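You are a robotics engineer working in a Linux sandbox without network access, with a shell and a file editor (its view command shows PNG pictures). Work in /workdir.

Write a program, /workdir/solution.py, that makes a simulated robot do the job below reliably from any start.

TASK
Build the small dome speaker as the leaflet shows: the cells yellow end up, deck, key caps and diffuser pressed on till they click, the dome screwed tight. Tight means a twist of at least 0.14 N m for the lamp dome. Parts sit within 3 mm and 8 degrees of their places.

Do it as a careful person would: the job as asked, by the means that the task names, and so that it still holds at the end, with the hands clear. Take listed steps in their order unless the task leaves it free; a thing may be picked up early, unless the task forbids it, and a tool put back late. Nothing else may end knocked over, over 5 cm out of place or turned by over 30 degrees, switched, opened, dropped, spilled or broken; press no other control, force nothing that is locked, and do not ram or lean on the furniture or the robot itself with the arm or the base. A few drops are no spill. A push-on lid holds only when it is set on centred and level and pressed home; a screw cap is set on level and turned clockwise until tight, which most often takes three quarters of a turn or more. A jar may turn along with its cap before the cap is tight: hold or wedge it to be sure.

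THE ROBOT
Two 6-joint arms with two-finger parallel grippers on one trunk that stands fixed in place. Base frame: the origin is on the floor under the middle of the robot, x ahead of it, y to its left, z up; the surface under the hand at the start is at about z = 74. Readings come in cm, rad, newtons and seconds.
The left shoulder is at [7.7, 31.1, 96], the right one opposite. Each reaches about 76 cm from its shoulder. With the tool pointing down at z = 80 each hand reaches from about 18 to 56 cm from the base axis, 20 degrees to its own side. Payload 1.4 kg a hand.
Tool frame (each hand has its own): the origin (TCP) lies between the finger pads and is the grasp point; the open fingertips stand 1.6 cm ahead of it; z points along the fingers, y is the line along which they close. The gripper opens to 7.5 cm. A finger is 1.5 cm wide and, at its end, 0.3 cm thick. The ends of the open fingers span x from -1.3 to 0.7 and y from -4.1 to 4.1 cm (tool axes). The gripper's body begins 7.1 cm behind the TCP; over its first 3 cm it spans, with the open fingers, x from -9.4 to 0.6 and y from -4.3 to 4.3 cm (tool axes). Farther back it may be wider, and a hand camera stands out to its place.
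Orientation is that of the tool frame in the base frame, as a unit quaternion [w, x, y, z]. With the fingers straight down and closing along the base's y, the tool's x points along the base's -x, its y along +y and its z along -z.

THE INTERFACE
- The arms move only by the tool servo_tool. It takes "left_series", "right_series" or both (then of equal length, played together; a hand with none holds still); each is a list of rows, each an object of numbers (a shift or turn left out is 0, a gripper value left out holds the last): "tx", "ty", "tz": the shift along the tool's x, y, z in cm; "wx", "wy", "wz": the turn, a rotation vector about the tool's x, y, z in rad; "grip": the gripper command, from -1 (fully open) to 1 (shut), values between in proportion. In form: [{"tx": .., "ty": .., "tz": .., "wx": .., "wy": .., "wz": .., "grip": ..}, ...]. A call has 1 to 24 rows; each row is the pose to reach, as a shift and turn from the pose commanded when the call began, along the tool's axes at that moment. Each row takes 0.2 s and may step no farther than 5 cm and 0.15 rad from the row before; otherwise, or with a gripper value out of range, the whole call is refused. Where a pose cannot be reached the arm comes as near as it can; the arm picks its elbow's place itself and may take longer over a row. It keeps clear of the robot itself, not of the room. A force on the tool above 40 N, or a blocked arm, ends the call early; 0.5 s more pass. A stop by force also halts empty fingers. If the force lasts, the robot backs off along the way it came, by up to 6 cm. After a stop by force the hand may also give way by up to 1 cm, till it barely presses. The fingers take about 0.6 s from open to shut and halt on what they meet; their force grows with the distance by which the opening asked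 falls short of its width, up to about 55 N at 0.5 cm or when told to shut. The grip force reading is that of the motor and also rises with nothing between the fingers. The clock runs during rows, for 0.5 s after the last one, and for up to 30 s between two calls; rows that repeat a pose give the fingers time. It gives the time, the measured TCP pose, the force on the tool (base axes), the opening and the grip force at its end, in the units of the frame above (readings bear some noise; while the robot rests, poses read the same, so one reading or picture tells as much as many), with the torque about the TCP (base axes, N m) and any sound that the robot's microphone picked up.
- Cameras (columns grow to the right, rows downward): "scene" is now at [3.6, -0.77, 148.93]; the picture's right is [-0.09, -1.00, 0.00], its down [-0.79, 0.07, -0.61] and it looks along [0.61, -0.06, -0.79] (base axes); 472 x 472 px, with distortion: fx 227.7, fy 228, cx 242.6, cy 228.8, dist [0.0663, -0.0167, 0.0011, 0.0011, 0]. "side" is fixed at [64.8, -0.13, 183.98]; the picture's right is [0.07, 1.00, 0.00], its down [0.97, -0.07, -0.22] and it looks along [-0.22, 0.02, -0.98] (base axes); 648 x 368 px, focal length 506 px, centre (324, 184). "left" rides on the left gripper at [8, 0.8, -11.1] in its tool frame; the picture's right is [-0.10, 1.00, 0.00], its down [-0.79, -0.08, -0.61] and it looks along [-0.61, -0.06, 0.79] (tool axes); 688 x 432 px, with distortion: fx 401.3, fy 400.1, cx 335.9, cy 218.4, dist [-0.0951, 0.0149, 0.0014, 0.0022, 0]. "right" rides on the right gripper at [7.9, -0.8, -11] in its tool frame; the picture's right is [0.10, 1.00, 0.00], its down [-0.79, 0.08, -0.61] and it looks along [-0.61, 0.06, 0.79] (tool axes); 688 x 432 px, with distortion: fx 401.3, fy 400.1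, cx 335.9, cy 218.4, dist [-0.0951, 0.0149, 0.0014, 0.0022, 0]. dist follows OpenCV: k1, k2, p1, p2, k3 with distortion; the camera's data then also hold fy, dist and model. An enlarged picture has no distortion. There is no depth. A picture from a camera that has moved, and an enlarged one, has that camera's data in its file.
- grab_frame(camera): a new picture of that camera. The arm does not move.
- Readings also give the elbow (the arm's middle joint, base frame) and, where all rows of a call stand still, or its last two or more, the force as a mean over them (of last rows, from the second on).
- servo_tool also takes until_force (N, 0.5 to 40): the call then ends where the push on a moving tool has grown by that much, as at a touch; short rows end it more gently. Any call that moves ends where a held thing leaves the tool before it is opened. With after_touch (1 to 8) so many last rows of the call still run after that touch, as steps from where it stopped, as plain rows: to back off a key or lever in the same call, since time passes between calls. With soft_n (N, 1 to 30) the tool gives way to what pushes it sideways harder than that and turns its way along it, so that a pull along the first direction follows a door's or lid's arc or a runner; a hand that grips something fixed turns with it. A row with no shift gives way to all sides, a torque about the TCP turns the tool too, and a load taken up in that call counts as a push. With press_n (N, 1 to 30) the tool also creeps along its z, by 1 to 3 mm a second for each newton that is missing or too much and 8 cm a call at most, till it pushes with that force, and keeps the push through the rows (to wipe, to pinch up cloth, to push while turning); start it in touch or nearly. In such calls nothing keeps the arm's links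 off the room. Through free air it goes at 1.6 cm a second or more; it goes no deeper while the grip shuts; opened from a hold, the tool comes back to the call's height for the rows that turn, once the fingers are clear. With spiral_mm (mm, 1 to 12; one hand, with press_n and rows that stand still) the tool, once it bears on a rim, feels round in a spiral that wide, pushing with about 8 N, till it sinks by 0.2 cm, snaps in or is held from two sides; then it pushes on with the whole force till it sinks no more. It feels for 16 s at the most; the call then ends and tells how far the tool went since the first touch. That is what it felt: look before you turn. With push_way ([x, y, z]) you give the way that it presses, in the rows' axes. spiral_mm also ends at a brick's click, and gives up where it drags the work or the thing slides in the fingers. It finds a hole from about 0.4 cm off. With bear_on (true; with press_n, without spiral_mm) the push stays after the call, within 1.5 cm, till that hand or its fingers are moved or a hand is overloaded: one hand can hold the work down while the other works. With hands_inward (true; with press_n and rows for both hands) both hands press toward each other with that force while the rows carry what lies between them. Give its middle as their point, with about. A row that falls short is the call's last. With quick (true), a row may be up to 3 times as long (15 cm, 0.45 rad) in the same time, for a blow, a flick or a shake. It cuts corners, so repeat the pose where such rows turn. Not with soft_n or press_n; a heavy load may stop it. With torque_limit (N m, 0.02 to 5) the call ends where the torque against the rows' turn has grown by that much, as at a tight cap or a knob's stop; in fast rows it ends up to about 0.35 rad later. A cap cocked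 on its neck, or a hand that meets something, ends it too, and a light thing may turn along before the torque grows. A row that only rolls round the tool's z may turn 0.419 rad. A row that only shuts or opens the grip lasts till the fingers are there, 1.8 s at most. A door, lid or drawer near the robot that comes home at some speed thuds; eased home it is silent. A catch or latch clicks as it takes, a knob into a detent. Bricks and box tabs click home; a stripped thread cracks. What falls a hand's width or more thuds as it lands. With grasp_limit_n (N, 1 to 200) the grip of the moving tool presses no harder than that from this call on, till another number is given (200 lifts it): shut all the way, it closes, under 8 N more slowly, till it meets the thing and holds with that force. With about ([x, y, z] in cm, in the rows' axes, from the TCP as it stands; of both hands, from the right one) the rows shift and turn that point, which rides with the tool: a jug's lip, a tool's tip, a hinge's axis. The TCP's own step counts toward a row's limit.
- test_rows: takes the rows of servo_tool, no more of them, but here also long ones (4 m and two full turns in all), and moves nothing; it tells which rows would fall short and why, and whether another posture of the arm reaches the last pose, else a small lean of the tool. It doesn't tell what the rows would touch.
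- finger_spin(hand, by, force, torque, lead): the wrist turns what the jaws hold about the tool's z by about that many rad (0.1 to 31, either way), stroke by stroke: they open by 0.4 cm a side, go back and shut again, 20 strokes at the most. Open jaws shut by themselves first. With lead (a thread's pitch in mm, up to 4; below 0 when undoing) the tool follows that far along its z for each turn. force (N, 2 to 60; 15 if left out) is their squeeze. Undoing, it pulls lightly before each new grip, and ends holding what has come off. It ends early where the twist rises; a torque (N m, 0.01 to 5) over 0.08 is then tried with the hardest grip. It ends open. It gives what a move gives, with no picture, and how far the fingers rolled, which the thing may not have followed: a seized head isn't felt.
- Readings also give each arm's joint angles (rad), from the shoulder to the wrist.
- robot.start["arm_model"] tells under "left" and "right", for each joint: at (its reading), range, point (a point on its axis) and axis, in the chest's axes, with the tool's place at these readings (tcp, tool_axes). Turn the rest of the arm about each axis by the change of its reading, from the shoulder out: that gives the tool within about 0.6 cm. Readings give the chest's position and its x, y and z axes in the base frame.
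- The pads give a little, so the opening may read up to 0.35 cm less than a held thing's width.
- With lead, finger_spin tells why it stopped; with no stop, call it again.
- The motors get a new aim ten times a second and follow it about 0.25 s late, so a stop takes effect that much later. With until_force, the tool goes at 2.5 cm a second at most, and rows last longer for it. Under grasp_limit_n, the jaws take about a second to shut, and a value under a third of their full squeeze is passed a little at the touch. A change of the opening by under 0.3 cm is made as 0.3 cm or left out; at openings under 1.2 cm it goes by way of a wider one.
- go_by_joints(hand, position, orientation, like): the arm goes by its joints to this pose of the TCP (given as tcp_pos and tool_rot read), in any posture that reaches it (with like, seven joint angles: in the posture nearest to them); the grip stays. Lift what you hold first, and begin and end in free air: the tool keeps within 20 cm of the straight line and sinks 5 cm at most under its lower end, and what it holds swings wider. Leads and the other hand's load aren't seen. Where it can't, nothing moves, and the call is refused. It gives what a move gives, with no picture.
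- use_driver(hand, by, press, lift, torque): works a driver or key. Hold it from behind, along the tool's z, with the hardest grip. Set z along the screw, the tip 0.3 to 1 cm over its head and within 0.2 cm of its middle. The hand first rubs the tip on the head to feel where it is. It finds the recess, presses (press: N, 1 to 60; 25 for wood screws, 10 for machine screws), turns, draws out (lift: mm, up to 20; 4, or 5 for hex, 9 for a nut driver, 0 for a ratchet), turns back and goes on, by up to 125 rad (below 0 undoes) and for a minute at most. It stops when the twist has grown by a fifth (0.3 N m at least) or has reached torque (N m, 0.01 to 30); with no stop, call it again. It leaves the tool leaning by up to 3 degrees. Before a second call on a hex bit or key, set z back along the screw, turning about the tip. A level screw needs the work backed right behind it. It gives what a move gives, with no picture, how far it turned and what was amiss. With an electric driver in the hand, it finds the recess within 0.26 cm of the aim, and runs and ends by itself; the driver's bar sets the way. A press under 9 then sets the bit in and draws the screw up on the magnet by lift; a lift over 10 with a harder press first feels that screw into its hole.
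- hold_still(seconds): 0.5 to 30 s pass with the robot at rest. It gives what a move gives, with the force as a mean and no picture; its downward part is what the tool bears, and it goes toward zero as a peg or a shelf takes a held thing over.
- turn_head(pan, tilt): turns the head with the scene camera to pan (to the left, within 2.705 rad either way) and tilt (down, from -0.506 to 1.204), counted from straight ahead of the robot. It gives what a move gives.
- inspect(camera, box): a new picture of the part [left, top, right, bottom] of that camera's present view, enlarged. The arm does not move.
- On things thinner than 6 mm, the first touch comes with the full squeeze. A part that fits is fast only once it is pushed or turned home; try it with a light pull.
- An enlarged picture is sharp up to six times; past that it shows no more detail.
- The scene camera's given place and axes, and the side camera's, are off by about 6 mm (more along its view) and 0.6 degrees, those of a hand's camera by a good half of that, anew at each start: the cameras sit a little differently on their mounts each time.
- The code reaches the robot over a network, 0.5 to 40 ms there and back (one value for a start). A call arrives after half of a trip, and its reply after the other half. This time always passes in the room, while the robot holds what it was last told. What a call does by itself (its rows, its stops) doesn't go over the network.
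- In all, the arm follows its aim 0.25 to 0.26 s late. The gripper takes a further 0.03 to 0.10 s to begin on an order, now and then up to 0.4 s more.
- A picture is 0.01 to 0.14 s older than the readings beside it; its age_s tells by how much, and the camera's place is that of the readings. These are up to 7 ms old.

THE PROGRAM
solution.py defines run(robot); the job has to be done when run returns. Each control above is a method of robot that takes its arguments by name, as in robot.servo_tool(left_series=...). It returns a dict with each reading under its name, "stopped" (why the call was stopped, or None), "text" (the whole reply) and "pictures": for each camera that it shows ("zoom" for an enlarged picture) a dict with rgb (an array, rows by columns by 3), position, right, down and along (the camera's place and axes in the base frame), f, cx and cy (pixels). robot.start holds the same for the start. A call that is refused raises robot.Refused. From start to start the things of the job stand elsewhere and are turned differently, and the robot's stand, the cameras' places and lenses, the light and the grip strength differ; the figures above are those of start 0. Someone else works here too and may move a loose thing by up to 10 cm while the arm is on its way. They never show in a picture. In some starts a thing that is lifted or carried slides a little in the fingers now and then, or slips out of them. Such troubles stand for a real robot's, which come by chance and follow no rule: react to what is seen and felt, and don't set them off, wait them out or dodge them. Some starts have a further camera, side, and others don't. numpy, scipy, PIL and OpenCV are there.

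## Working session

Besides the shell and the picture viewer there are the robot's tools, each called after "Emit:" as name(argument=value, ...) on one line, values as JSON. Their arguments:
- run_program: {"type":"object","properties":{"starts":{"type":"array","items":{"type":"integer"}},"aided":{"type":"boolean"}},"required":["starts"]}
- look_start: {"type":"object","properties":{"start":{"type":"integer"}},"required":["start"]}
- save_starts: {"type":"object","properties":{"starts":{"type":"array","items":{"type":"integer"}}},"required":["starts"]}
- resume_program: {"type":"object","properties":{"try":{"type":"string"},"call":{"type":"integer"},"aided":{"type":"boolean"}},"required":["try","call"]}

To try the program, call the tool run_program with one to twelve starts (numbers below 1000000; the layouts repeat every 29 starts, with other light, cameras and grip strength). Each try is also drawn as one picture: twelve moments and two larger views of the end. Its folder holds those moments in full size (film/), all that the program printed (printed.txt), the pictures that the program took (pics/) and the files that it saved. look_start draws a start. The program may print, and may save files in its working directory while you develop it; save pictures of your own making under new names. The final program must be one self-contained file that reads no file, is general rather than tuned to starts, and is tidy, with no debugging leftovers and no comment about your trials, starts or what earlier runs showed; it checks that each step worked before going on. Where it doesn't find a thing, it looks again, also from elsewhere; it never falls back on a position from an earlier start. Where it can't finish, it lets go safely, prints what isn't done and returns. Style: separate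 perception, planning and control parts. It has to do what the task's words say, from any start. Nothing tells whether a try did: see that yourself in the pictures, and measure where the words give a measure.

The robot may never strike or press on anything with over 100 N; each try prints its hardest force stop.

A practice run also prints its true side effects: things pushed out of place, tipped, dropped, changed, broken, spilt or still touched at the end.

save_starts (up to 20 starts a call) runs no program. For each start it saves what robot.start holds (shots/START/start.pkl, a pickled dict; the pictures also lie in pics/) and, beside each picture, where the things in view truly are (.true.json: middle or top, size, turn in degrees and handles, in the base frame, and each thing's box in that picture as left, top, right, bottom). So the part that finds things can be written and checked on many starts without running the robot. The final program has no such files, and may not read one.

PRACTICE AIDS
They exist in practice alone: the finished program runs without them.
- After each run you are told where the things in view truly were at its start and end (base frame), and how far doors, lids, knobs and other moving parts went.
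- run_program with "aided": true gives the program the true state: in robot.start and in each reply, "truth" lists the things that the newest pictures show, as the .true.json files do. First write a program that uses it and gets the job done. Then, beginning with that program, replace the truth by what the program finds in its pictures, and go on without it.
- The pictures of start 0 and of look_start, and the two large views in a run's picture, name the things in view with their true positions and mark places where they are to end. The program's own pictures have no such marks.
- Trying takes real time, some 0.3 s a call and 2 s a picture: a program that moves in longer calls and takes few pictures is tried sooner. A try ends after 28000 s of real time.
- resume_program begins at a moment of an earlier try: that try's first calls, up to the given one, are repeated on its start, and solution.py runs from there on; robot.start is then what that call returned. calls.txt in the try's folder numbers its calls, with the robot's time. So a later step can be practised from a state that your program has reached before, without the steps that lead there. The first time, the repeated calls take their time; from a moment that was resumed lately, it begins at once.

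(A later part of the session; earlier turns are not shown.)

```bash
cd /workdir; cat src/00_head.py; cat src/25_world.py
```

```text
"""Builds the small dome speaker of the leaflet with two arms.

The file has five parts: geometry helpers, the shapes of the parts, perception,
motion planning and arm control, and the assembly itself.
Lengths are in cm, angles in rad, poses are 4 x 4 matrices.
"""
from copy import copy
from dataclasses import dataclass, replace
from functools import lru_cache
from itertools import product

import cv2
import numpy as np
from scipy.spatial import ConvexHull
from scipy.spatial.distance import cdist
from scipy.spatial.transform import Rotation

DEG, QUARTER = np.pi / 180, np.pi / 2


# ======================================================================
# Geometry helpers
# ======================================================================

def rot(vector):
    return cv2.Rodrigues(np.array(vector, float))[0]


def rotvec(matrix):
    skew = 0.5 * np.array([matrix[2, 1] - matrix[1, 2], matrix[0, 2] - matrix[2, 0], matrix[1, 0] - matrix[0, 1]])
    sine, cosine = np.sqrt(skew @ skew), 0.5 * (matrix[0, 0] + matrix[1, 1] + matrix[2, 2] - 1)
    if cosine < -0.9:
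        return Rotation.from_matrix(matrix).as_rotvec()
    return skew * np.arctan2(sine, cosine) / max(sine, 1e-12)


def pose(position=(0, 0, 0), rotation=None):
    out = np.eye(4)
    out[:3, 3] = position
    if rotation is not None:
        out[:3, :3] = rotation
    return out


def upright(x, y, z, yaw=0.0):
    return pose((x, y, z), rot((0, 0, yaw)))


def inverse(frame):
    return pose(-frame[:3, :3].T @ frame[:3, 3], frame[:3, :3].T)


def apply(frame, points):
    return np.asarray(points, float) @ frame[:3, :3].T + frame[:3, 3]


def shifted(frame, shift):
    """The frame moved along the axes of its parent."""
    return pose(frame[:3, 3] + shift, frame[:3, :3])


def nudged(frame, step):
    """The frame shifted (step[:3]) and turned (step[3:]) along its own axes."""
    return frame @ pose(step[:3], rot(step[3:]))


def turned_about(frame, point, angle):
    """The frame turned counterclockwise about the vertical through a point."""
    return upright(*point, angle) @ shifted(frame, -point)


def difference(frame, other):
    """The step that nudges frame into other."""
    between = inverse(frame) @ other
    return np.r_[between[:3, 3], rotvec(between[:3, :3])]


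def unit(vectors):
    vectors = np.asarray(vectors, float)
    return vectors / (np.linalg.norm(vectors, axis=-1, keepdims=True) + 1e-12)


def wrap(angle):
    return (angle + np.pi) % (2 * np.pi) - np.pi


def yaw_of(frame):
    return float(np.arctan2(frame[1, 0] - frame[0, 1], frame[0, 0] + frame[1, 1]))


def heading_of(frame):
    """The direction square to a frame's y axis, seen from above; leaning about that axis does not change it."""
    return float(np.arctan2(-frame[0, 1], frame[1, 1]))


def lean_of(frame):
    return float(np.arccos(np.clip(frame[2, 2], -1, 1)))


def turn_between(a, b):
    """The shortest rotation that takes direction a to direction b."""
    a, b = unit(a), unit(b)
    axis = np.cross(a, b)
    return rot(unit(axis) * np.arctan2(np.linalg.norm(axis), a @ b))


def variances(*sigmas):
    return np.diag(np.square(sigmas, dtype=float))


def spread_about(frame, pivot, sigmas):
    """Covariance along a frame's own axes of shifts along, and turns about a pivot in, its parent's axes."""
    back = frame[:3, :3].T
    carry = np.block([[back, back @ np.cross(np.eye(3), frame[:3, 3] - pivot).T], [np.zeros((3, 3)), back]])
    return carry @ variances(*sigmas) @ carry.T


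class Belief:
    """A Kalman filter over named groups of small errors."""

    def __init__(self):
        self.mean, self.covariance, self.slots = np.zeros(0), np.zeros((0, 0)), {}

    def __getitem__(self, key):
        return self.mean[self.slots[key]]

    def renew(self, key, covariance, kept=0.0):
        """Keeps a share of what is known of a group of errors and draws the rest anew."""
        if key not in self.slots:
            self.slots[key] = slice(len(self.mean), len(self.mean) + len(covariance))
            self.mean, self.covariance = (np.pad(a, (0, len(covariance))) for a in (self.mean, self.covariance))
        slot = self.slots[key]
        self.mean[slot] *= kept
        self.covariance[slot] *= kept
        self.covariance[:, slot] *= kept
        self.loosen(key, (1 - kept ** 2) * covariance)

    def loosen(self, key, covariance):
        self.covariance[self.slots[key], self.slots[key]] += covariance

    def predict(self, camera, node):
        """The pose of a node in a camera's frame, and its covariance."""
        frame, slopes = self._linearised(camera, node)
        return frame, slopes @ self.covariance @ slopes.T

    def surprise(self, camera, node, seen, information):
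        """The squared miss of a pose that was seen, in standard deviations."""
        frame, spread = self.predict(camera, node)
        miss = difference(frame, seen)
        return miss @ np.linalg.solve(np.eye(6) + information @ spread, information) @ miss

    def update(self, camera, node, seen, information):
        before = self.mean.copy()
        for _ in range(3):
            frame, slopes = self._linearised(camera, node)
            miss = difference(frame, seen) + slopes @ (self.mean - before)
            cross = self.covariance @ slopes.T
            gain = cross @ np.linalg.solve(np.eye(6) + information @ slopes @ cross, information)
            self.mean = before + gain @ miss
            if np.abs(miss).max() < 0.02:
                break
        self.covariance -= gain @ cross.T
        self.covariance = (self.covariance + self.covariance.T) / 2

    def _linearised(self, camera, node):
        frame, slopes = inverse(camera.pose()) @ node.pose(), np.zeros((6, len(self.mean)))
        for key in set(camera.keys() + node.keys()):
            for i in range(self.slots[key].start, self.slots[key].stop):
                self.mean[i] += 1e-5
                slopes[:, i] = difference(frame, inverse(camera.pose()) @ node.pose()) / 1e-5
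                self.mean[i] -= 1e-5
        return frame, slopes


class Node:
    """Something whose pose hangs on that of a parent (None for the base), with an uncertain error."""

    def __init__(self, belief, parent=None, frame=np.eye(4), spread=np.zeros((6, 6))):
        self.belief = belief
        self.attach(parent, frame, spread)

    def attach(self, parent, frame, spread):
        self.parent, self.frame = parent, frame
        self.belief.renew(self, spread)

    def local(self):
        return nudged(self.frame, self.belief[self])

    def pose(self):
        return self.parent.pose() @ self.local() if self.parent else self.local()

    def keys(self):
        return [self] + (self.parent.keys() if self.parent else [])


class Hand(Node):
    """What is known of one arm: its readings, and how far its tool truly lies from them."""

    WOBBLE = variances(0.035, 0.035, 0.035, 0.0012, 0.0012, 0.0012)   # what joint offsets don't explain
    PLAY = 0.0021                                                     # of the first joint, either way

    def __init__(self, belief, start, side):
        super().__init__(belief, spread=self.WOBBLE)
        self.side, self.kinematics, self.slack = side, Kinematics(start, side), 0.0
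        belief.renew((self, "joints"), variances(0.02, 0.02, 0.02, 0.06, 0.06, 0.06, 0.001))
        self.joints = np.array(start[side + "_joint angles"], float)[Kinematics.JOINTS]
        self.reading = self._tool_reading(start)
        self.take(start)
        self.lens = View(start["pictures"][side])
        self.camera = Node(belief, self, inverse(self.reading) @ self.lens.frame,
                           variances(0.3, 0.3, 0.5, 0.006, 0.006, 0.006))
        self.fingers, self.has_seen_fingers = Node(belief, self), False

    def _tool_reading(self, reply):
        w, x, y, z = reply[self.side + "_tool_rot"]
        return pose(reply[self.side + "_tcp_pos"], Rotation.from_quat([x, y, z, w]).as_matrix())

    def take(self, reply):
        self.gap, self.gripping = reply[self.side + "_finger_gap"], reply[self.side + "_gripper_force"] > 5
        self.force, self.torque = np.array(reply[self.side + "_ft_force"]), np.array(reply[self.side + "_torque"])
        self.move_to(self._tool_reading(reply), np.array(reply[self.side + "_joint angles"])[Kinematics.JOINTS])

    def move_to(self, reading, guess):
        joints = self.kinematics.solve(reading, guess)
        joints = guess if joints is None else joints
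        step = difference(self.reading, reading)
        travel = max(np.linalg.norm(step[:3]) + 15 * np.linalg.norm(step[3:]) - 0.05, 0.0)
        self.belief.renew(self, self.WOBBLE, np.exp(-travel / 12))
        self.slack = float(np.clip(self.slack + (joints[0] - self.joints[0]) / self.PLAY, -1, 1))
        self.reading, self.joints = reading, joints

    def unsettle(self):
        """Allows for the joints' offsets having been misjudged."""
        self.belief.loosen((self, "joints"), variances(0.002, 0.002, 0.002, 0.004, 0.004, 0.004, 0))

    def offsets(self):
        """True joint angles less those that are read."""
        errors = self.belief[self, "joints"]
        return errors[:6] - np.eye(6)[0] * self.slack * (self.PLAY + errors[6])

    def pose(self):
        return nudged(self.kinematics.forward(self.joints + self.offsets())[0], self.belief[self])

    def keys(self):
        return [self, (self, "joints")]

    def joints_for(self, tool, guess=None):
        """The joint readings at which the tool truly has this pose, or None."""
        joints = self.kinematics.solve(nudged(tool, -self.belief[self]), guess)
        return None if joints is None else joints - self.offsets()


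class Part(Node):
    """One part. Its parent is the table, a hand or the foot; without one it has not been found."""

    def __init__(self, belief, design):
        super().__init__(belief)
        self.design, self.name, self.shape = design, design.name, design.shape
        self.done = False
        self.has_fallen = False     # and has not been seen standing since
        self.lean = 0.0             # in which it has last rested: none, a quarter or half a turn
        self.last_pose = None       # in which a hand has last seen or held it
        self.false_leads = []       # places where it was taken to be and was not
        self.misses = []            # the headings of the grips that have failed on it
        self.beyond = []            # the hands that have failed to reach it

    def whole(self):
        """What moves when the part is pushed: the part itself, or the foot once it has been fitted."""
        return self.parent if self.done and isinstance(self.parent, Part) else self

    def is_known(self):
        return self.parent is not None and (not isinstance(self.parent, Part) or self.parent.is_known())

    def is_astray(self):
        """Whether the part lies on the speaker without having been fitted."""
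        return isinstance(self.parent, Part) and not self.done

    def lose(self):
        if isinstance(self.parent, Hand):
            self.has_fallen, self.last_pose = True, self.pose()
        self.whole().parent = None

    def plausibility(self, place):
        """A weight for a pose in which the part seems to show, from how near that is to where it last was."""
        middle, last = apply(place, (0, 0, self.shape.height / 2)), self.last_pose
        weight = 0.7 ** sum(np.hypot(*(middle - lead)[:2]) < 2.5 for lead in self.false_leads) * (middle[0] < 69)
        if last is None:
            return weight
        return weight * (0.94 + 0.06 * place[:3, 2] @ last[:3, 2]) / (1 + np.hypot(*(place - last)[:2, 3]) / 150)

    def rests(self):
        """The poses in which the part may rest on the origin of the table top or on a tray, each with a doubt."""
        ways = [[(yaw_of(self.pose()), 0.0)], [(turn * DEG, QUARTER) for turn in range(0, 360, 30)], [(0.0, np.pi)]]
        return [(self.shape.resting((0, 0, TRAY_FLOOR / 2), heading, lean), self.tilt_doubt(lean))
                for heading, lean in sum(ways[:1 + self.has_fallen * self.design.topples], [])]

    def perches(self, yaw):
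        """Like rests, for a part that has fallen on its seat and may have caught on the way."""
        tilted = product(np.arange(0, 360, 30) * DEG, np.array([30, 60, 90]) * DEG) if self.design.topples else ()
        return ([(upright(0, 0, share * self.design.entry, yaw), 0.1) for share in (0, 0.5, 1)]
                + [(self.shape.resting((0, 0, 0.4), heading, lean), 0.2) for heading, lean in tilted])

    def tilt_doubt(self, lean):
        """A fallen part that is flat, or lies on its side, may be propped up by a tray's rim."""
        return 0.12 if self.has_fallen and (lean == QUARTER or not self.design.topples) else 0.004

    def width(self, grip=None):
        """What lies between the jaws in a grip, by default the one that holds the part."""
        along = self.local()[1, 2] if grip is None else grip[2, 1]
        return self.shape.height if abs(along) > 0.7 else self.design.width

    def depth(self, tool):
        """How far the fingertips reach down past the top of the part at a pose of the tool."""
        return apply(self.pose(), self.shape.corners())[:, 2].max() - apply(tool, FINGERTIP)[2]

    def middle(self):
        return apply(self.pose(), (0, 0, self.shape.height / 2))

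    def is_seated(self, proud=0.0):
        """Whether the part is in its place on the foot, or at most proud over it."""
        miss = self.local()[:3, 3] - self.design.seat
        return (isinstance(self.parent, Part) and np.hypot(*miss[:2]) < 0.25 and -0.35 < miss[2] < proud + 0.25
                and lean_of(self.local()) < 5 * DEG)

    def doubt(self, *sigmas):
        """Allows for the part having shifted along, and turned about, its parent's axes."""
        pivot = np.array([0, 0, 1.0]) if isinstance(self.parent, Hand) else self.local()[:3, 3]
        self.belief.loosen(self, spread_about(self.local(), pivot, sigmas))

    def unsettle(self):
        """Allows for the part having slid in the fingers, on the table or off its seat."""
        if isinstance(self.parent, Hand):
            self.doubt(0.4, 0.05, 0.4, 0.05, 0.15, 0.05)
        elif isinstance(self.whole().parent, Part):
            self.doubt(0.3, 0.3, 0.8, 0.1, 0.1, 0.1)
        else:
            self.whole().doubt(0.8, 0.8, 0.1, 0, 0, 0.15)


class World:
    """The parts and hands as the cameras have seen them."""

    def __init__(self, robot):
        self.robot, self.belief = robot, Belief()
        self.table = Node(self.belief, None, upright(0, 0, TABLE), variances(0, 0, 0.3, 0, 0, 0))
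        self.hands = {side: Hand(self.belief, robot.start, side) for side in ("left", "right")}
        self.parts = [Part(self.belief, design) for design in designs()]
        self.foot = self.parts[0]
        self.head, self.head_lens = None, None
        self._speaker = Part(self.belief, replace(self.foot.design, name="speaker"))

    def take(self, reply):
        for hand in self.hands.values():
            hand.take(reply)

    def level(self):
        """The height of the table top."""
        return self.table.pose()[2, 3]

    def known(self, but=()):
        return [part for part in self.parts if part.is_known() and part not in but]

    def held_by(self, hand):
        return next((part for part in self.parts if part.parent is hand), None)

    def speaker(self):
        """All that has been built, as one thing to look for."""
        speaker = self._speaker
        speaker.shape, speaker.done = foot_shape(), True
        for part in self.parts[1:]:
            if part.done:
                speaker.shape.add(part.shape, np.array([*part.design.seat[:2], part.local()[2, 3]]))
        speaker.attach(self.foot, np.eye(4), variances(0.05, 0.05, 0.05, 0.005, 0.005, 0.01))
        return speaker

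    def seat(self, part):
        return self.foot.pose() @ pose(part.design.seat)

    def headroom(self, part):
        """How far over its seat a part clears all that has been built."""
        return max(part.design.entry, self.speaker().shape.height - part.design.seat[2]) if self.foot.done else 0.0

    def rest(self, part, frame, shift, turn):
        """Takes a part to lie loose at this pose, give or take a shift (cm) and a turn about the vertical."""
        if part.whole() is not part:
            part, frame = self.foot, frame @ inverse(part.local())
        part.lean = round(lean_of(frame) / QUARTER) * QUARTER
        local, tilt = inverse(self.table.pose()) @ frame, part.tilt_doubt(part.lean)
        part.attach(self.table, local,
                    spread_about(local, local[:3, 3], (shift, shift, 0.13 + 5 * tilt, tilt, tilt, turn)))

    def hold(self, part, hand, grip):
        """Takes a part to be clamped by a hand, whose jaws have centred it."""
        local = inverse(hand.pose()) @ part.pose()
        local[1, 3] -= apply(local, apply(grip, (0, 0, 1)))[1]
        part.attach(hand, local, spread_about(local, np.array([0, 0, 1.0]), (0.08, 0.03, 0.08, 0.02, 0.03, 0.03)))

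    def settle(self, part, place):
        """Takes a part to have been let go on its seat."""
        local = upright(*part.design.seat, yaw_of(inverse(self.foot.pose()) @ place))
        part.attach(self.foot, local, variances(0.05, 0.05, 0.3, 0.015, 0.015, 0.02))
        self.foot.doubt(0.1, 0.1, 0, 0, 0, 0.02)

    def drop(self, part):
        """Takes a part to have slipped from a hand: onto its seat if it was over that, else anywhere."""
        part.lose()
        if self.foot.done and self.foot.is_known() and np.hypot(*(part.last_pose - self.foot.pose())[:2, 3]) < 6:
            self.settle(part, part.last_pose)

    # ---- searching

    def head_views(self):
        """Enlarged pictures of the head camera that cover the table, each with the camera."""
        if self.head is None:
            self.robot.turn_head(pan=-0.1, tilt=1.0)
            self.head_lens = View(self.robot.grab_frame(camera="scene")["pictures"]["scene"])
            self.head = Node(self.belief, None, self.head_lens.frame, variances(0.6, 0.6, 1.0, 0.01, 0.01, 0.01))
        views = []
        for x, y in ((48, 36), (48, 9), (48, -18), (48, -46), (28, 24), (28, -4), (28, -32)):
            spot = apply(inverse(self.head_lens.frame), (x, y, TABLE + 2))
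            pixel, half = self.head_lens.project(spot), self.head_lens.focal[0] * 20 / spot[2]
            views.append((self._enlarged("scene", pixel - half, pixel + half), self.head))
        return views

    def is_still_there(self, part, views):
        view, camera = most_central([(view, camera.pose(), camera) for view, camera in views], part.middle())[::2]
        return self.sight(camera, view, part) > 0

    def find(self, part, views, least_promise=0.22, near=None):
        """Searches the table for a part in some (view, camera) pairs; tells whether it was found."""
        others = [(other.shape, other.pose()) for other in self.known(but=[part])]
        placed, level = [(view, camera.pose()) for view, camera in views], self.level()
        spots = coloured_spots(placed, part.shape, level) if near is None else [(*near[:2], level)]
        matches = search_near(placed, part.shape, spots, part.rests(), others)
        promises = [match.merit() * part.plausibility(place) for match, place in matches]
        if max(promises, default=0.0) < least_promise:
            return False
        match, place = matches[np.argmax(promises)]
        self.rest(part, part.shape.at_rest(place, level + TRAY_FLOOR / 2), 2.0, 0.2)
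        self._accept(dict(views)[match.view], part, match)
        return True

    def find_on_speaker(self, part, view, camera):
        others, seat = [(other.shape, other.pose()) for other in self.known(but=[part])], self.seat(part)
        matches = search_near([(view, camera.pose())], part.shape, [seat[:3, 3]], part.perches(yaw_of(seat)),
                              others, keep_off=False)
        match, place = max(matches, key=lambda entry: entry[0].merit())
        part.lean = round(lean_of(place) / QUARTER) * QUARTER
        part.attach(self.foot, inverse(self.foot.pose()) @ place, variances(1, 1, 1, 0.2, 0.2, 0.2))
        return match.merit() > 0.22 and self._accept(camera, part, match)

    # ---- looking at what is known

    def _enlarged(self, camera, low, high):
        box = [round(float(value), 1) for value in (*low, *high)]
        return View(self.robot.inspect(camera=camera, box=box)["pictures"]["zoom"])

    def picture(self, hand, points, margin):
        """A picture of a hand's camera, enlarged to hold these points with a margin (cm) around them."""
        seen = apply(inverse(hand.camera.pose()), points)
        pixels, scale = hand.lens.project(seen), hand.lens.focal[0] / max(np.median(seen[:, 2]), 8)
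        size = np.array([hand.lens.width, hand.lens.height], float)
        low, high = np.clip(pixels.min(0) - margin * scale, 0, size), np.clip(pixels.max(0) + margin * scale, 0, size)
        half = size / 2 * min(1.0, max(((high - low) / size).max(), scale / 70, 1 / 6))
        middle = np.clip((low + high) / 2, half, size - half)
        view = self._enlarged(hand.side, middle - half, middle + half)
        hand.move_to(view.frame @ inverse(hand.camera.frame), hand.joints)
        return view

    def overview(self, hand):
        return self._enlarged(hand.side, (0, 0), (hand.lens.width, hand.lens.height)), hand.camera

    def picture_of(self, hand, parts):
        doubt = max(np.trace(self.belief.predict(hand.camera, part)[1][:3, :3]) for part in parts) ** 0.5
        points = np.concatenate([apply(part.pose(), part.shape.corners()) for part in parts])
        return self.picture(hand, points, 0.6 + 2 * doubt)

    def sight(self, camera, view, part, matcher=Match, wide=True):
        """Looks for a part where a picture should show it, then around there, and learns from it.

        Returns how much of it should show, as a number below zero if it is not there.
        """
        scenery, whole, showing = self._scenery(camera, part), part.whole(), 0.0
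        trusted = self.belief.mean.copy(), self.belief.covariance.copy(), whole.frame
        # A part at the fingers or on the speaker may be in deep shade, where clear edges have to do without colour.
        is_lit = part.parent is self.table and np.linalg.norm(part.middle() - camera.pose()[:3, 3]) > 18
        near = 0.3, 0.18, 10, np.inf if is_lit else 0.48
        for least_score, least_merit, least_samples, clear_score in (near, (0.4, 0.28, 25, np.inf))[:1 + wide]:
            frame, spread = self.belief.predict(camera, part)
            leeway = 2 * spread + variances(0.08, 0.08, 0.08, 0.012, 0.012, 0.02)
            match = matcher(view, part.shape, frame, leeway, scenery)
            if match.samples < least_samples:
                break
            showing = showing or match.samples
            if match.score > clear_score or match.score > least_score and match.merit() > least_merit:
                if whole.parent is self.table:
                    self._follow(part, camera.pose() @ match.frame, np.sqrt(np.trace(spread[:3, :3])))
                if self._accept(camera, part, match):
                    return showing
                if camera.parent:
                    camera.parent.unsettle()
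            part.unsettle()
        self.belief.mean, self.belief.covariance, whole.frame = trusted
        return -showing

    def _follow(self, part, seen, doubt):
        """Takes a loose part to have been moved if it shows far from where it was."""
        was = part.pose()
        turn = yaw_of(seen @ inverse(was))
        if np.hypot(*(seen - was)[:2, 3]) > max(1.5, 1.7 * doubt) or abs(turn) > 0.15:
            self.rest(part, pose((*seen[:2, 3], was[2, 3]), rot((0, 0, turn)) @ was[:3, :3]), 2.0, 0.2)

    def look(self, hand, part, matcher=Match):
        is_there = self.sight(hand.camera, self.picture_of(hand, [part]), part, matcher) > 0
        if is_there:
            part.last_pose = part.pose()
        return is_there

    def look_how_it_rests(self, hand, part):
        view = self.picture(hand, apply(part.pose(), part.shape.corners()), 3.5)
        if part.is_astray():
            return self.find_on_speaker(part, view, hand.camera)
        return self.find(part, [(view, hand.camera)], near=part.middle())

    def look_at_fingers(self, hand):
        """Learns where the camera sits on the hand."""
        tips = [(x, y * (hand.gap / 2 + 1), z) for z, x, _, _ in FINGER[:2] for y in (-1, 1)]
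        view = self.picture(hand, apply(hand.pose(), tips), 1.5)
        frame, spread = self.belief.predict(hand.camera, hand.fingers)
        shape = fingers_shape(hand.gap)
        matches = [Match(view, shape, shifted(frame, (0, 0, depth)), spread) for depth in np.linspace(-1.5, 1.5, 7)]
        best = max(matches, key=lambda match: match.score)
        best = Match(view, shape, best.frame, spread / 4)
        hand.has_seen_fingers = best.score > 0.5 and self._accept(hand.camera, hand.fingers, best)

    def sight_fingers(self, camera, view, hand):
        frame, spread = self.belief.predict(camera, hand.fingers)
        others = [(part.shape, inverse(camera.pose()) @ part.pose()) for part in self.known()
                  if np.linalg.norm(part.middle() - hand.pose()[:3, 3]) < 14]
        match = Match(view, fingers_shape(hand.gap), frame, 2 * spread + variances(*[0.03] * 3, *[0.002] * 3), others)
        return match.score > 0.3 and self._accept(camera, hand.fingers, match)

    def _scenery(self, camera, part):
        """What else may show in a picture of a part, in the camera's frame."""
        back, here = inverse(camera.pose()), part.middle()
        bodies = [(fingers_shape(hand.gap), back @ hand.pose()) for hand in self.hands.values()
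                  if np.linalg.norm(hand.pose()[:3, 3] - here) < 16 or hand is camera.parent]
        own = [each for each in self.parts if each is part or each.done and part is self._speaker]
        return bodies + [(other.shape, back @ other.pose()) for other in self.known(but=own)
                         if np.linalg.norm(other.middle() - here) < 9 + other.shape.radius + part.shape.radius]

    def _accept(self, camera, node, match):
        """Learns from a match, unless it goes against what is known."""
        ray, size = inverse(match.frame)[:3, 3], match.shape.radius
        noise = variances(0.012, 0.012, 0.012, *[0.002 + 0.012 / size] * 3)
        noise[:3, :3] += np.outer(ray, ray) * (0.002 + 0.008 / size) ** 2
        information = 0.3 * match.information
        information = np.linalg.solve(np.eye(6) + information @ noise, information)
        if self.belief.surprise(camera, node, match.frame, information) > 35:
            return False
        self.belief.update(camera, node, match.frame, information)
        return True
```

```bash
cd /workdir; cat src/50_build.py; cat dev/elbow.py; cat dev/tk2.py
```

```text
# ======================================================================
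# The assembly
# ======================================================================

PARKING = {"left": pose((25, 45, 98), hand_rotation(0.6, 0)), "right": pose((24, -48, 98), hand_rotation(-0.7, 0))}
SEARCH_ORDER = ("board", "foot", "grille", "driver", "deck", "dome", "cell", "spacer", "red key cap",
                "yellow key cap", "diffuser")
GRIP_FORCE = 200
TIGHT, TIGHT_ENOUGH = 0.30, 0.22      # N m as read: 0.14 and room for the friction of the thread and the wrist
ATTEMPTS, STROKES = 12, 9


class Assembly:
    def __init__(self, robot):
        self.world = World(robot)
        self.arms = {side: Arm(self.world, side) for side in PARKING}
        self.foot = self.world.foot

    def other(self, arm):
        return next(each for each in self.arms.values() if each is not arm)

    def arm_for(self, part):
        """The nearer arm, unless the part has been beyond it."""
        return min(self.arms.values(), key=lambda arm: np.hypot(*(part.middle()[:2] - arm.hand.kinematics.base))
                   + 30 * part.beyond.count(arm.hand))

    def guides(self):
        """The parts of the speaker that show where the next part has to go, the topmost first."""
        done = {each.name: each for each in self.world.parts if each.done}
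        names = (("deck", "grille") if "deck" in done else ("grille", "driver", "foot") if "grille" in done
                 else ("driver", "board", "foot"))
        return [done[name] for name in names if name in done]

    # ---- finding things

    def park(self):
        for side, arm in self.arms.items():
            arm.travel(PARKING[side])

    def survey(self):
        """Checks with the head camera where the speaker and the loose parts are; returns those that had gone."""
        world = self.world
        self.park()
        views = world.head_views()
        loose = [part for part in world.parts if not part.done and part.parent in (None, world.table)]
        parts = [world.speaker()] * self.foot.done + sorted(loose, key=lambda part: SEARCH_ORDER.index(part.name))
        gone = [part for part in parts if not (part.is_known() and world.is_still_there(part, views))]
        for part in gone:
            part.lose()
        for part in gone:
            world.find(part, views)
        return gone

    def search(self, part):
        """Looks over the table for a part with the hands' cameras."""
        world = self.world
        for arm in self.arms.values():
            side = np.sign(arm.hand.kinematics.base[1])
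            for x, y in ((32, 8), (50, 10), (50, 30), (50, 48), (32, 32)) * (not world.held_by(arm.hand)):
                view = plan_view(world, arm.hand, np.array([x, side * y, TABLE]), 38, 0.0, 15 * DEG)
                if view is not None:
                    arm.travel(view, FULL_GAP)
                    if world.find(part, [world.overview(arm.hand)], least_promise=0.35):
                        return
            arm.travel(PARKING[arm.hand.side])
        raise Trouble(f"the {part.name} is nowhere to be seen")

    def examine(self, arm, part, turn=0.0, tilt=20 * DEG, gap=None):
        """Looks at a part from nearby."""
        world, hand = self.world, arm.hand
        distance = np.clip(4.4 * np.hypot(part.shape.radius, part.shape.height / 2), 19, 31)
        view = plan_view(world, hand, part.middle(), distance, turn, tilt)
        if view is None:
            part.beyond.append(hand)
            raise Trouble(f"the {part.name} cannot be seen from nearby")
        arm.travel(view, gap)
        if not hand.has_seen_fingers:
            world.look_at_fingers(hand)
        is_there = not part.has_fallen or world.look_how_it_rests(hand, part)
        if not (is_there and world.look(hand, part, match_any_heading)):
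            part.false_leads.append(part.middle())
            part.lose()
            raise Trouble(f"the {part.name} is not where it was")
        part.has_fallen = part.lean > 0

    def calibrate(self, arm):
        """Looks at the foot from several sides, which shows how far the joints lie from their readings."""
        for turn, tilt in ((0, 35), (35, 20), (-35, 20)):
            self.examine(arm, self.foot, turn * DEG, tilt * DEG)

    def watch(self, arm):
        """Sets a hand where its camera has the speaker in view, out of the other hand's way."""
        side = 1 if arm.hand.side == "right" else -1
        middle = apply(self.foot.pose(), (0, 0, 8))
        for heading, distance in product((65, 75, 55, 85), (40, 36, 44)):
            tool = view_pose(middle, hand_rotation(side * heading * DEG, 40 * DEG), distance, 20 * DEG)
            if strain(arm.hand, tool) < 3:
                if np.linalg.norm(difference(arm.hand.pose(), tool)[:3]) > 3:
                    arm.travel(tool, FULL_GAP)
                return

    # ---- taking and setting down

    def grasp(self, arm, part, grip):
        """Brings the open jaws down around a part, looking on the way, and shuts them."""
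        world, hand, expected = self.world, arm.hand, part.middle()
        width, depth = part.width(grip), part.depth(part.pose() @ grip)
        part.misses.append(heading_of(part.pose() @ grip))
        arm.travel(shifted(part.pose() @ grip, (0, 0, depth + 1.3)), opening(width, TAKE_SPARE))
        for height in (depth + 0.1, 0):
            if not world.look(hand, part) or np.linalg.norm(part.middle() - expected) > 1.2:
                raise Trouble(f"the {part.name} is not under the hand")
            arm.steer(part.pose() @ grip, FINGERTIP)
            if arm.lower(part.pose() @ grip, FINGERTIP, height) > height + 0.2:
                raise Trouble(f"the fingers were held up over the {part.name}")
        arm.clamp(GRIP_FORCE)
        if not self.holds(hand, width) or hand.gap > width + 0.07:
            raise Trouble(f"the jaws did not shut on the {part.name}")
        part.misses.pop()

    def take(self, arm, part, transfer):
        if transfer is None:
            part.beyond.append(arm.hand)
            raise Trouble(f"the {part.name} is out of reach")
        self.grasp(arm, part, transfer.grip)
        self.world.hold(part, arm.hand, transfer.grip)
        arm.rise(2.0)
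        self.check_hold(arm.hand, part)
        self.world.look(arm.hand, part)

    @staticmethod
    def holds(hand, width):
        return hand.gap > max(width - 0.45, 0.15)

    def check_hold(self, hand, part):
        if not self.holds(hand, part.width()):
            self.world.drop(part)
            raise Trouble(f"the {part.name} slipped out of the fingers")

    def let_go(self, arm, part):
        arm.ease()
        arm.set_gap(opening(part.width(), LEAVE_SPARE))

    def set_down(self, arm, part, place):
        """Sets the part in a hand down on the table."""
        world, hand = self.world, arm.hand
        arm.travel(shifted(place @ inverse(part.local()), (0, 0, 2.2)))
        self.check_hold(hand, part)
        part.doubt(0.1, 0.02, 0.1, 0.01, 0.04, 0.01)
        world.look(hand, part)
        arm.lower(place @ inverse(part.local()), part.local()[:3, 3], -1.0)
        rest = part.shape.at_rest(part.pose(), world.level())
        self.let_go(arm, part)
        world.rest(part, rest, 0.3, 0.05)
        part.misses.clear()
        arm.rise(min(part.depth(hand.pose()), 3) + 1.5)
        world.look(hand, part)

    def move(self, arm, part, transfer):
        self.take(arm, part, transfer)
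        self.set_down(arm, part, transfer.goal)

    def stand_up(self, arm, part):
        """Brings a fallen part to a free spot and there stands it up, a quarter turn at a time."""
        transfer = plan_clearing(self.world, arm.hand, part)
        for _ in range(5):
            self.move(arm, part, transfer)
            self.examine(arm, part)
            if not part.has_fallen:
                return
            transfer = plan_righting(self.world, arm.hand, part) or plan_clearing(self.world, arm.hand, part)
        raise Trouble(f"the {part.name} does not stay standing")

    def bring_foot(self, foot):
        """Sets the foot down where both hands can work on it."""
        arm = self.arm_for(foot)
        self.calibrate(arm)
        self.move(arm, foot, plan_transfer(self.world, arm.hand, foot, sites(self.world)))
        self.watch(arm)
        self.calibrate(self.other(arm))

    # ---- fitting

    def align(self, arm, part):
        """Looks at a part and the speaker with both hands' cameras; tells whether the part was seen."""
        world, guides = self.world, self.guides()
        hands = arm.hand, self.other(arm).hand
        views = [world.picture_of(hand, [part, guides[0]]) for hand in hands]

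        def sightings(parts, wide):
            return [world.sight(hand.camera, view, each, wide=wide) for each in parts for hand, view in zip(hands, views)]

        if sum(sightings(guides, False)) <= 0 and sum(sightings(guides, True)) <= 0:
            self.foot.lose()
            raise Trouble("the speaker is not where it was")
        world.sight_fingers(hands[1].camera, views[1], hands[0])
        return max(sightings([part], True)) > 0

    def insert(self, arm, part, planned):
        """Brings the part in a hand down on its seat, with the tool about as planned."""
        world, hand, design = self.world, arm.hand, part.design

        def goal():
            seat = world.seat(part)
            if not design.keyed:
                seat = seat @ upright(0, 0, 0, yaw_of(inverse(seat) @ planned @ part.local()))
            return seat @ inverse(part.local())

        headroom, expected = world.headroom(part), world.seat(part)
        final = [design.entry + 0.5, design.entry - 0.35]
        stages = [headroom + 0.5, *final] if headroom > design.entry + 1 else final
        arm.travel(shifted(goal(), (0, 0, headroom + 1.8)))
        self.check_hold(hand, part)
        for _ in range(4):
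            part.doubt(0.1, 0.02, 0.1, 0.01, 0.04, 0.01)
            for height in stages:
                self.align(arm, part)
                if np.linalg.norm((world.seat(part) - expected)[:3, 3]) > 2:
                    raise Trouble("the speaker has been moved")
                arm.steer(goal(), part.local()[:3, 3])
                left = arm.lower(goal(), part.local()[:3, 3], height)
                self.check_hold(hand, part)
                if left > height + 0.15:
                    break
            else:
                left = arm.lower(goal(), part.local()[:3, 3], -0.6, gain=0.3)
                if left < design.proud + 0.2:
                    return
            arm.ease()
            arm.rise(max(design.entry - left, 0) + 1.0)
            stages = [left + 0.5, *final] if left > final[0] else final
            self.foot.doubt(0.1, 0.1, 0, 0, 0, 0.02)
        raise Trouble(f"the {part.name} does not go on")

    def fit(self, part):
        world, design = self.world, part.design
        arm = self.arm_for(part)
        self.watch(self.other(arm))
        self.examine(arm, part, gap=opening(design.width, TAKE_SPARE))
        if part.is_astray() and self.align(arm, part) and part.is_seated(design.proud) and not design.clicks:
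            return
        if part.has_fallen:
            self.stand_up(arm, part)
        transfer = plan_transfer(world, arm.hand, part, seats(world, part))
        if transfer is None:
            self.move(arm, part, plan_transfer(world, arm.hand, part, free_spots(world, arm.hand, part, 0.0)))
            part.beyond.append(arm.hand)
            raise Trouble(f"the {part.name} has to be gripped anew")
        self.take(arm, part, transfer)
        arm.heard = ""
        self.insert(arm, part, transfer.goal @ transfer.grip)
        if design.clicks and not arm.press(part.local()[:3, 3], range(4, 31, 3), lambda: "snap" in arm.heard):
            raise Trouble(f"the {part.name} does not click")
        place = part.pose()
        self.let_go(arm, part)
        world.settle(part, place)
        arm.rise(design.entry + 2.5)
        seen = self.align(arm, part)
        if not design.clicks and not (seen and part.is_seated(design.proud)):
            part.has_fallen = True
            raise Trouble(f"the {part.name} does not sit in its place")

    def tighten(self, dome):
        """Screws the dome down stroke by stroke. Pushing on it keeps the speaker from turning along."""
        world = self.world
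        arm = self.arm_for(dome)
        self.watch(self.other(arm))
        push, most_push = 20, 26
        for _ in range(STROKES):
            grip, sweep = plan_stroke(world, arm.hand, dome)
            if sweep < 20 * DEG:
                dome.beyond.append(arm.hand)
                raise Trouble("the dome is out of reach")
            self.grasp(arm, dome, grip)
            heading = yaw_of(self.foot.pose())
            twist = arm.twist(dome.middle(), sweep, push, TIGHT)
            arm.set_gap(FULL_GAP)
            arm.rise(dome.depth(arm.hand.pose()) + 1.5)
            self.foot.doubt(0.3, 0.3, 0, 0, 0, 0.1)
            dome.doubt(0, 0, 0.2, 0, 0, 0)
            world.look(self.other(arm).hand, world.speaker(), match_any_heading)
            if not self.align(arm, dome):
                raise Trouble("the dome is not on the deck")
            turned_along = abs(wrap(yaw_of(self.foot.pose()) - heading)) > 20 * DEG
            if dome.is_seated() and twist >= (TIGHT_ENOUGH if turned_along and push == most_push else TIGHT):
                return
            if turned_along:
                push = most_push
        raise Trouble("the dome does not get tight")

    # ---- the whole job

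    def relax(self):
        """Ends all pushing, and opens the jaws that carry no part."""
        for arm in self.arms.values():
            arm.ease()
            part = self.world.held_by(arm.hand)
            if part and not self.holds(arm.hand, part.width()):
                self.world.drop(part)
            if arm.hand.gripping and not self.world.held_by(arm.hand):
                arm.set_gap(min(arm.hand.gap + 1.0, FULL_GAP))

    def free_hands(self):
        """Sets down what the hands carry."""
        for arm in self.arms.values():
            if part := self.world.held_by(arm.hand):
                place = plan_spot(self.world, arm.hand, part)
                if place is None:
                    raise Trouble(f"there is no room for the {part.name}")
                self.set_down(arm, part, place)

    def recover(self, part):
        """Looks anew where the speaker and a part are, and empties the hands."""
        self.relax()
        if part.is_astray() and part.has_fallen:
            return
        speaker = self.world.speaker()
        if speaker in self.survey():
            if not speaker.is_known():
                self.search(speaker)
            arm = self.arm_for(speaker)
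            self.examine(self.other(arm) if self.world.held_by(arm.hand) else arm, speaker)
            self.park()
        self.free_hands()
        if not part.is_known():
            part.has_fallen |= part.design.topples > 0
            self.search(part)

    def attempt(self, step, part):
        """Tries a step till it works, looking anew after each failure. Returns the last trouble, or None."""
        last = None
        for _ in range(ATTEMPTS):
            try:
                if last or not part.is_known():
                    self.recover(part)
                step(part)
                part.done = True
                return None
            except (Trouble, np.linalg.LinAlgError, cv2.error) as trouble:
                last = trouble
        return last

    def withdraw(self):
        """Leaves the hands empty and clear of everything."""
        for action in (self.relax, self.free_hands) * 2 + (self.park,):
            try:
                action()
            except Trouble as trouble:
                print(f"While withdrawing, {trouble}.")

    def build(self):
        foot, *parts = self.world.parts
        steps = [("set the foot in reach", self.bring_foot, foot)]
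        steps += [(f"fit the {part.name}", self.fit, part) for part in parts]
        steps += [("screw the dome tight", self.tighten, parts[-1])]
        while steps and not (trouble := self.attempt(*steps[0][1:])):
            steps.pop(0)
        self.withdraw()
        if steps:
            print(f"Stopped because {trouble}. Not done: {', '.join(name for name, _, _ in steps)}.")
        else:
            print("The speaker is built.")


def run(robot):
    Assembly(robot).build()
exec(open('/workdir/dev/tk2.py').read())
import re
W=fake_world(0); print(W.hands['left'].kinematics.limits.T)
rows=[]
for d in sorted(glob.glob(sys.argv[1])):
    st={}
    for l in open(d+'/steps.txt'):
        m=re.match(r'(\d+) (\w) (\d+) read \[(.*?)\] lag \[(.*?)\] \[(.*?)\] F \[(.*?)\]',l)
        if m: st[int(m.group(1))]=(m.group(2),int(m.group(3)),*[np.array(m.group(i).split(),float) for i in (4,5,6,7)])
    tr=None
    for l in open(d+'/log.txt'):
        m=re.match(r'\[(\d+) .*travel (\w) \[(.*?)\] h(\S+) t(\S+)',l)
        if m: tr=int(m.group(1)),m.group(2),np.array(m.group(3).split(),float),float(m.group(4)),float(m.group(5))
        m=re.match(r'\[(\d+) .*(clamp gap|TROUBLE)',l)
        m2=re.match(r'.*STEP \w+ (.*)',l)
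        if m2: name=m2.group(1)
        if m and tr:
            c=int(m.group(1)); h=W.hands['left' if tr[1]=='l' else 'right']
            ss=[st[k] for k in range(tr[0]+1,c) if k in st and st[k][0]==tr[1]]
            if len(ss)>3:
                j=h.joints_for(pose(ss[0][2],hand_rotation(tr[3]*DEG,tr[4]*DEG)))
                if j is not None: rows.append((j[2],max(np.linalg.norm(s[3][:2]) for s in ss),max(abs(s[3][2]) for s in ss),max(abs(s[5][:2]).max() for s in ss),len(ss),tr[4],d[-12:],name))
            tr=None
a=np.array([r[:6] for r in rows])
for lo,hi in zip((0,.4,.5,.6,.7,.8,1,1.3,1.7),(.4,.5,.6,.7,.8,1,1.3,1.7,3)):
    k=(a[:,0]>=lo)&(a[:,0]<hi)
    if k.any(): print('elbow %.1f-%.1f n %3d'%(lo,hi,k.sum()),'lagxy',np.percentile(a[k,1],[50,90,100]),'lagz',np.percentile(a[k,2],[50,90,100]),'F',np.percentile(a[k,3],[50,90,100]),'calls',np.percentile(a[k,4],[50,100]),'tilt',np.percentile(a[k,5],[50,100]))
for r in sorted(rows)[:14]: print(np.array(r[:6]),r[6:])
import glob,pickle,os,sys,json,time
import numpy as np
np.set_printoptions(precision=2, suppress=True, linewidth=170)
for n in sorted(glob.glob('/workdir/src/*.py')): exec(compile(open(n).read(),n,'exec'),globals())
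NAMES={'speaker foot':'foot','battery cell':'cell','circuit board':'board','spacer sleeve':'spacer','speaker driver':'driver','grille sleeve':'grille','lamp deck':'deck','power key cap':'red key cap','light key cap':'yellow key cap','light diffuser':'diffuser','lamp dome':'dome'}
def tpose(t): return upright(t['centre'][0],t['centre'][1],t['foot_top_z'][0],t['yaw']*DEG)
class Fake:
    def __init__(s,st): s.start=st
def fake_world(s):
    st=pickle.load(open(f'/workdir/shots/{s}/start.pkl','rb')); W=World(Fake(st)); T={}
    for f in glob.glob(f'/workdir/shots/{s}/pics/*.true.json'):
        for t in json.load(open(f))['things']: T[(t['name'],tuple(t['centre']))]=t
    for t in T.values():
        p=[p for p in W.parts if p.name==NAMES.get(t['name']) and not p.parent]
        if p: W.rest(p[0],tpose(t),0.1,0.01)
    return W
def put(h,tool):
    j=h.joints_for(tool); h.move_to(h.kinematics.forward(j)[0],j)
def ht(tool): return round(np.degrees(np.arctan2(-tool[0,1],tool[1,1]))),round(np.degrees(np.arcsin(-tool[2,0])))
from PIL import Image
def load_pic(path):
    d=json.load(open(path[:-4]+'.json')); d['rgb']=np.array(Image.open(path).convert('RGB')); return d
```

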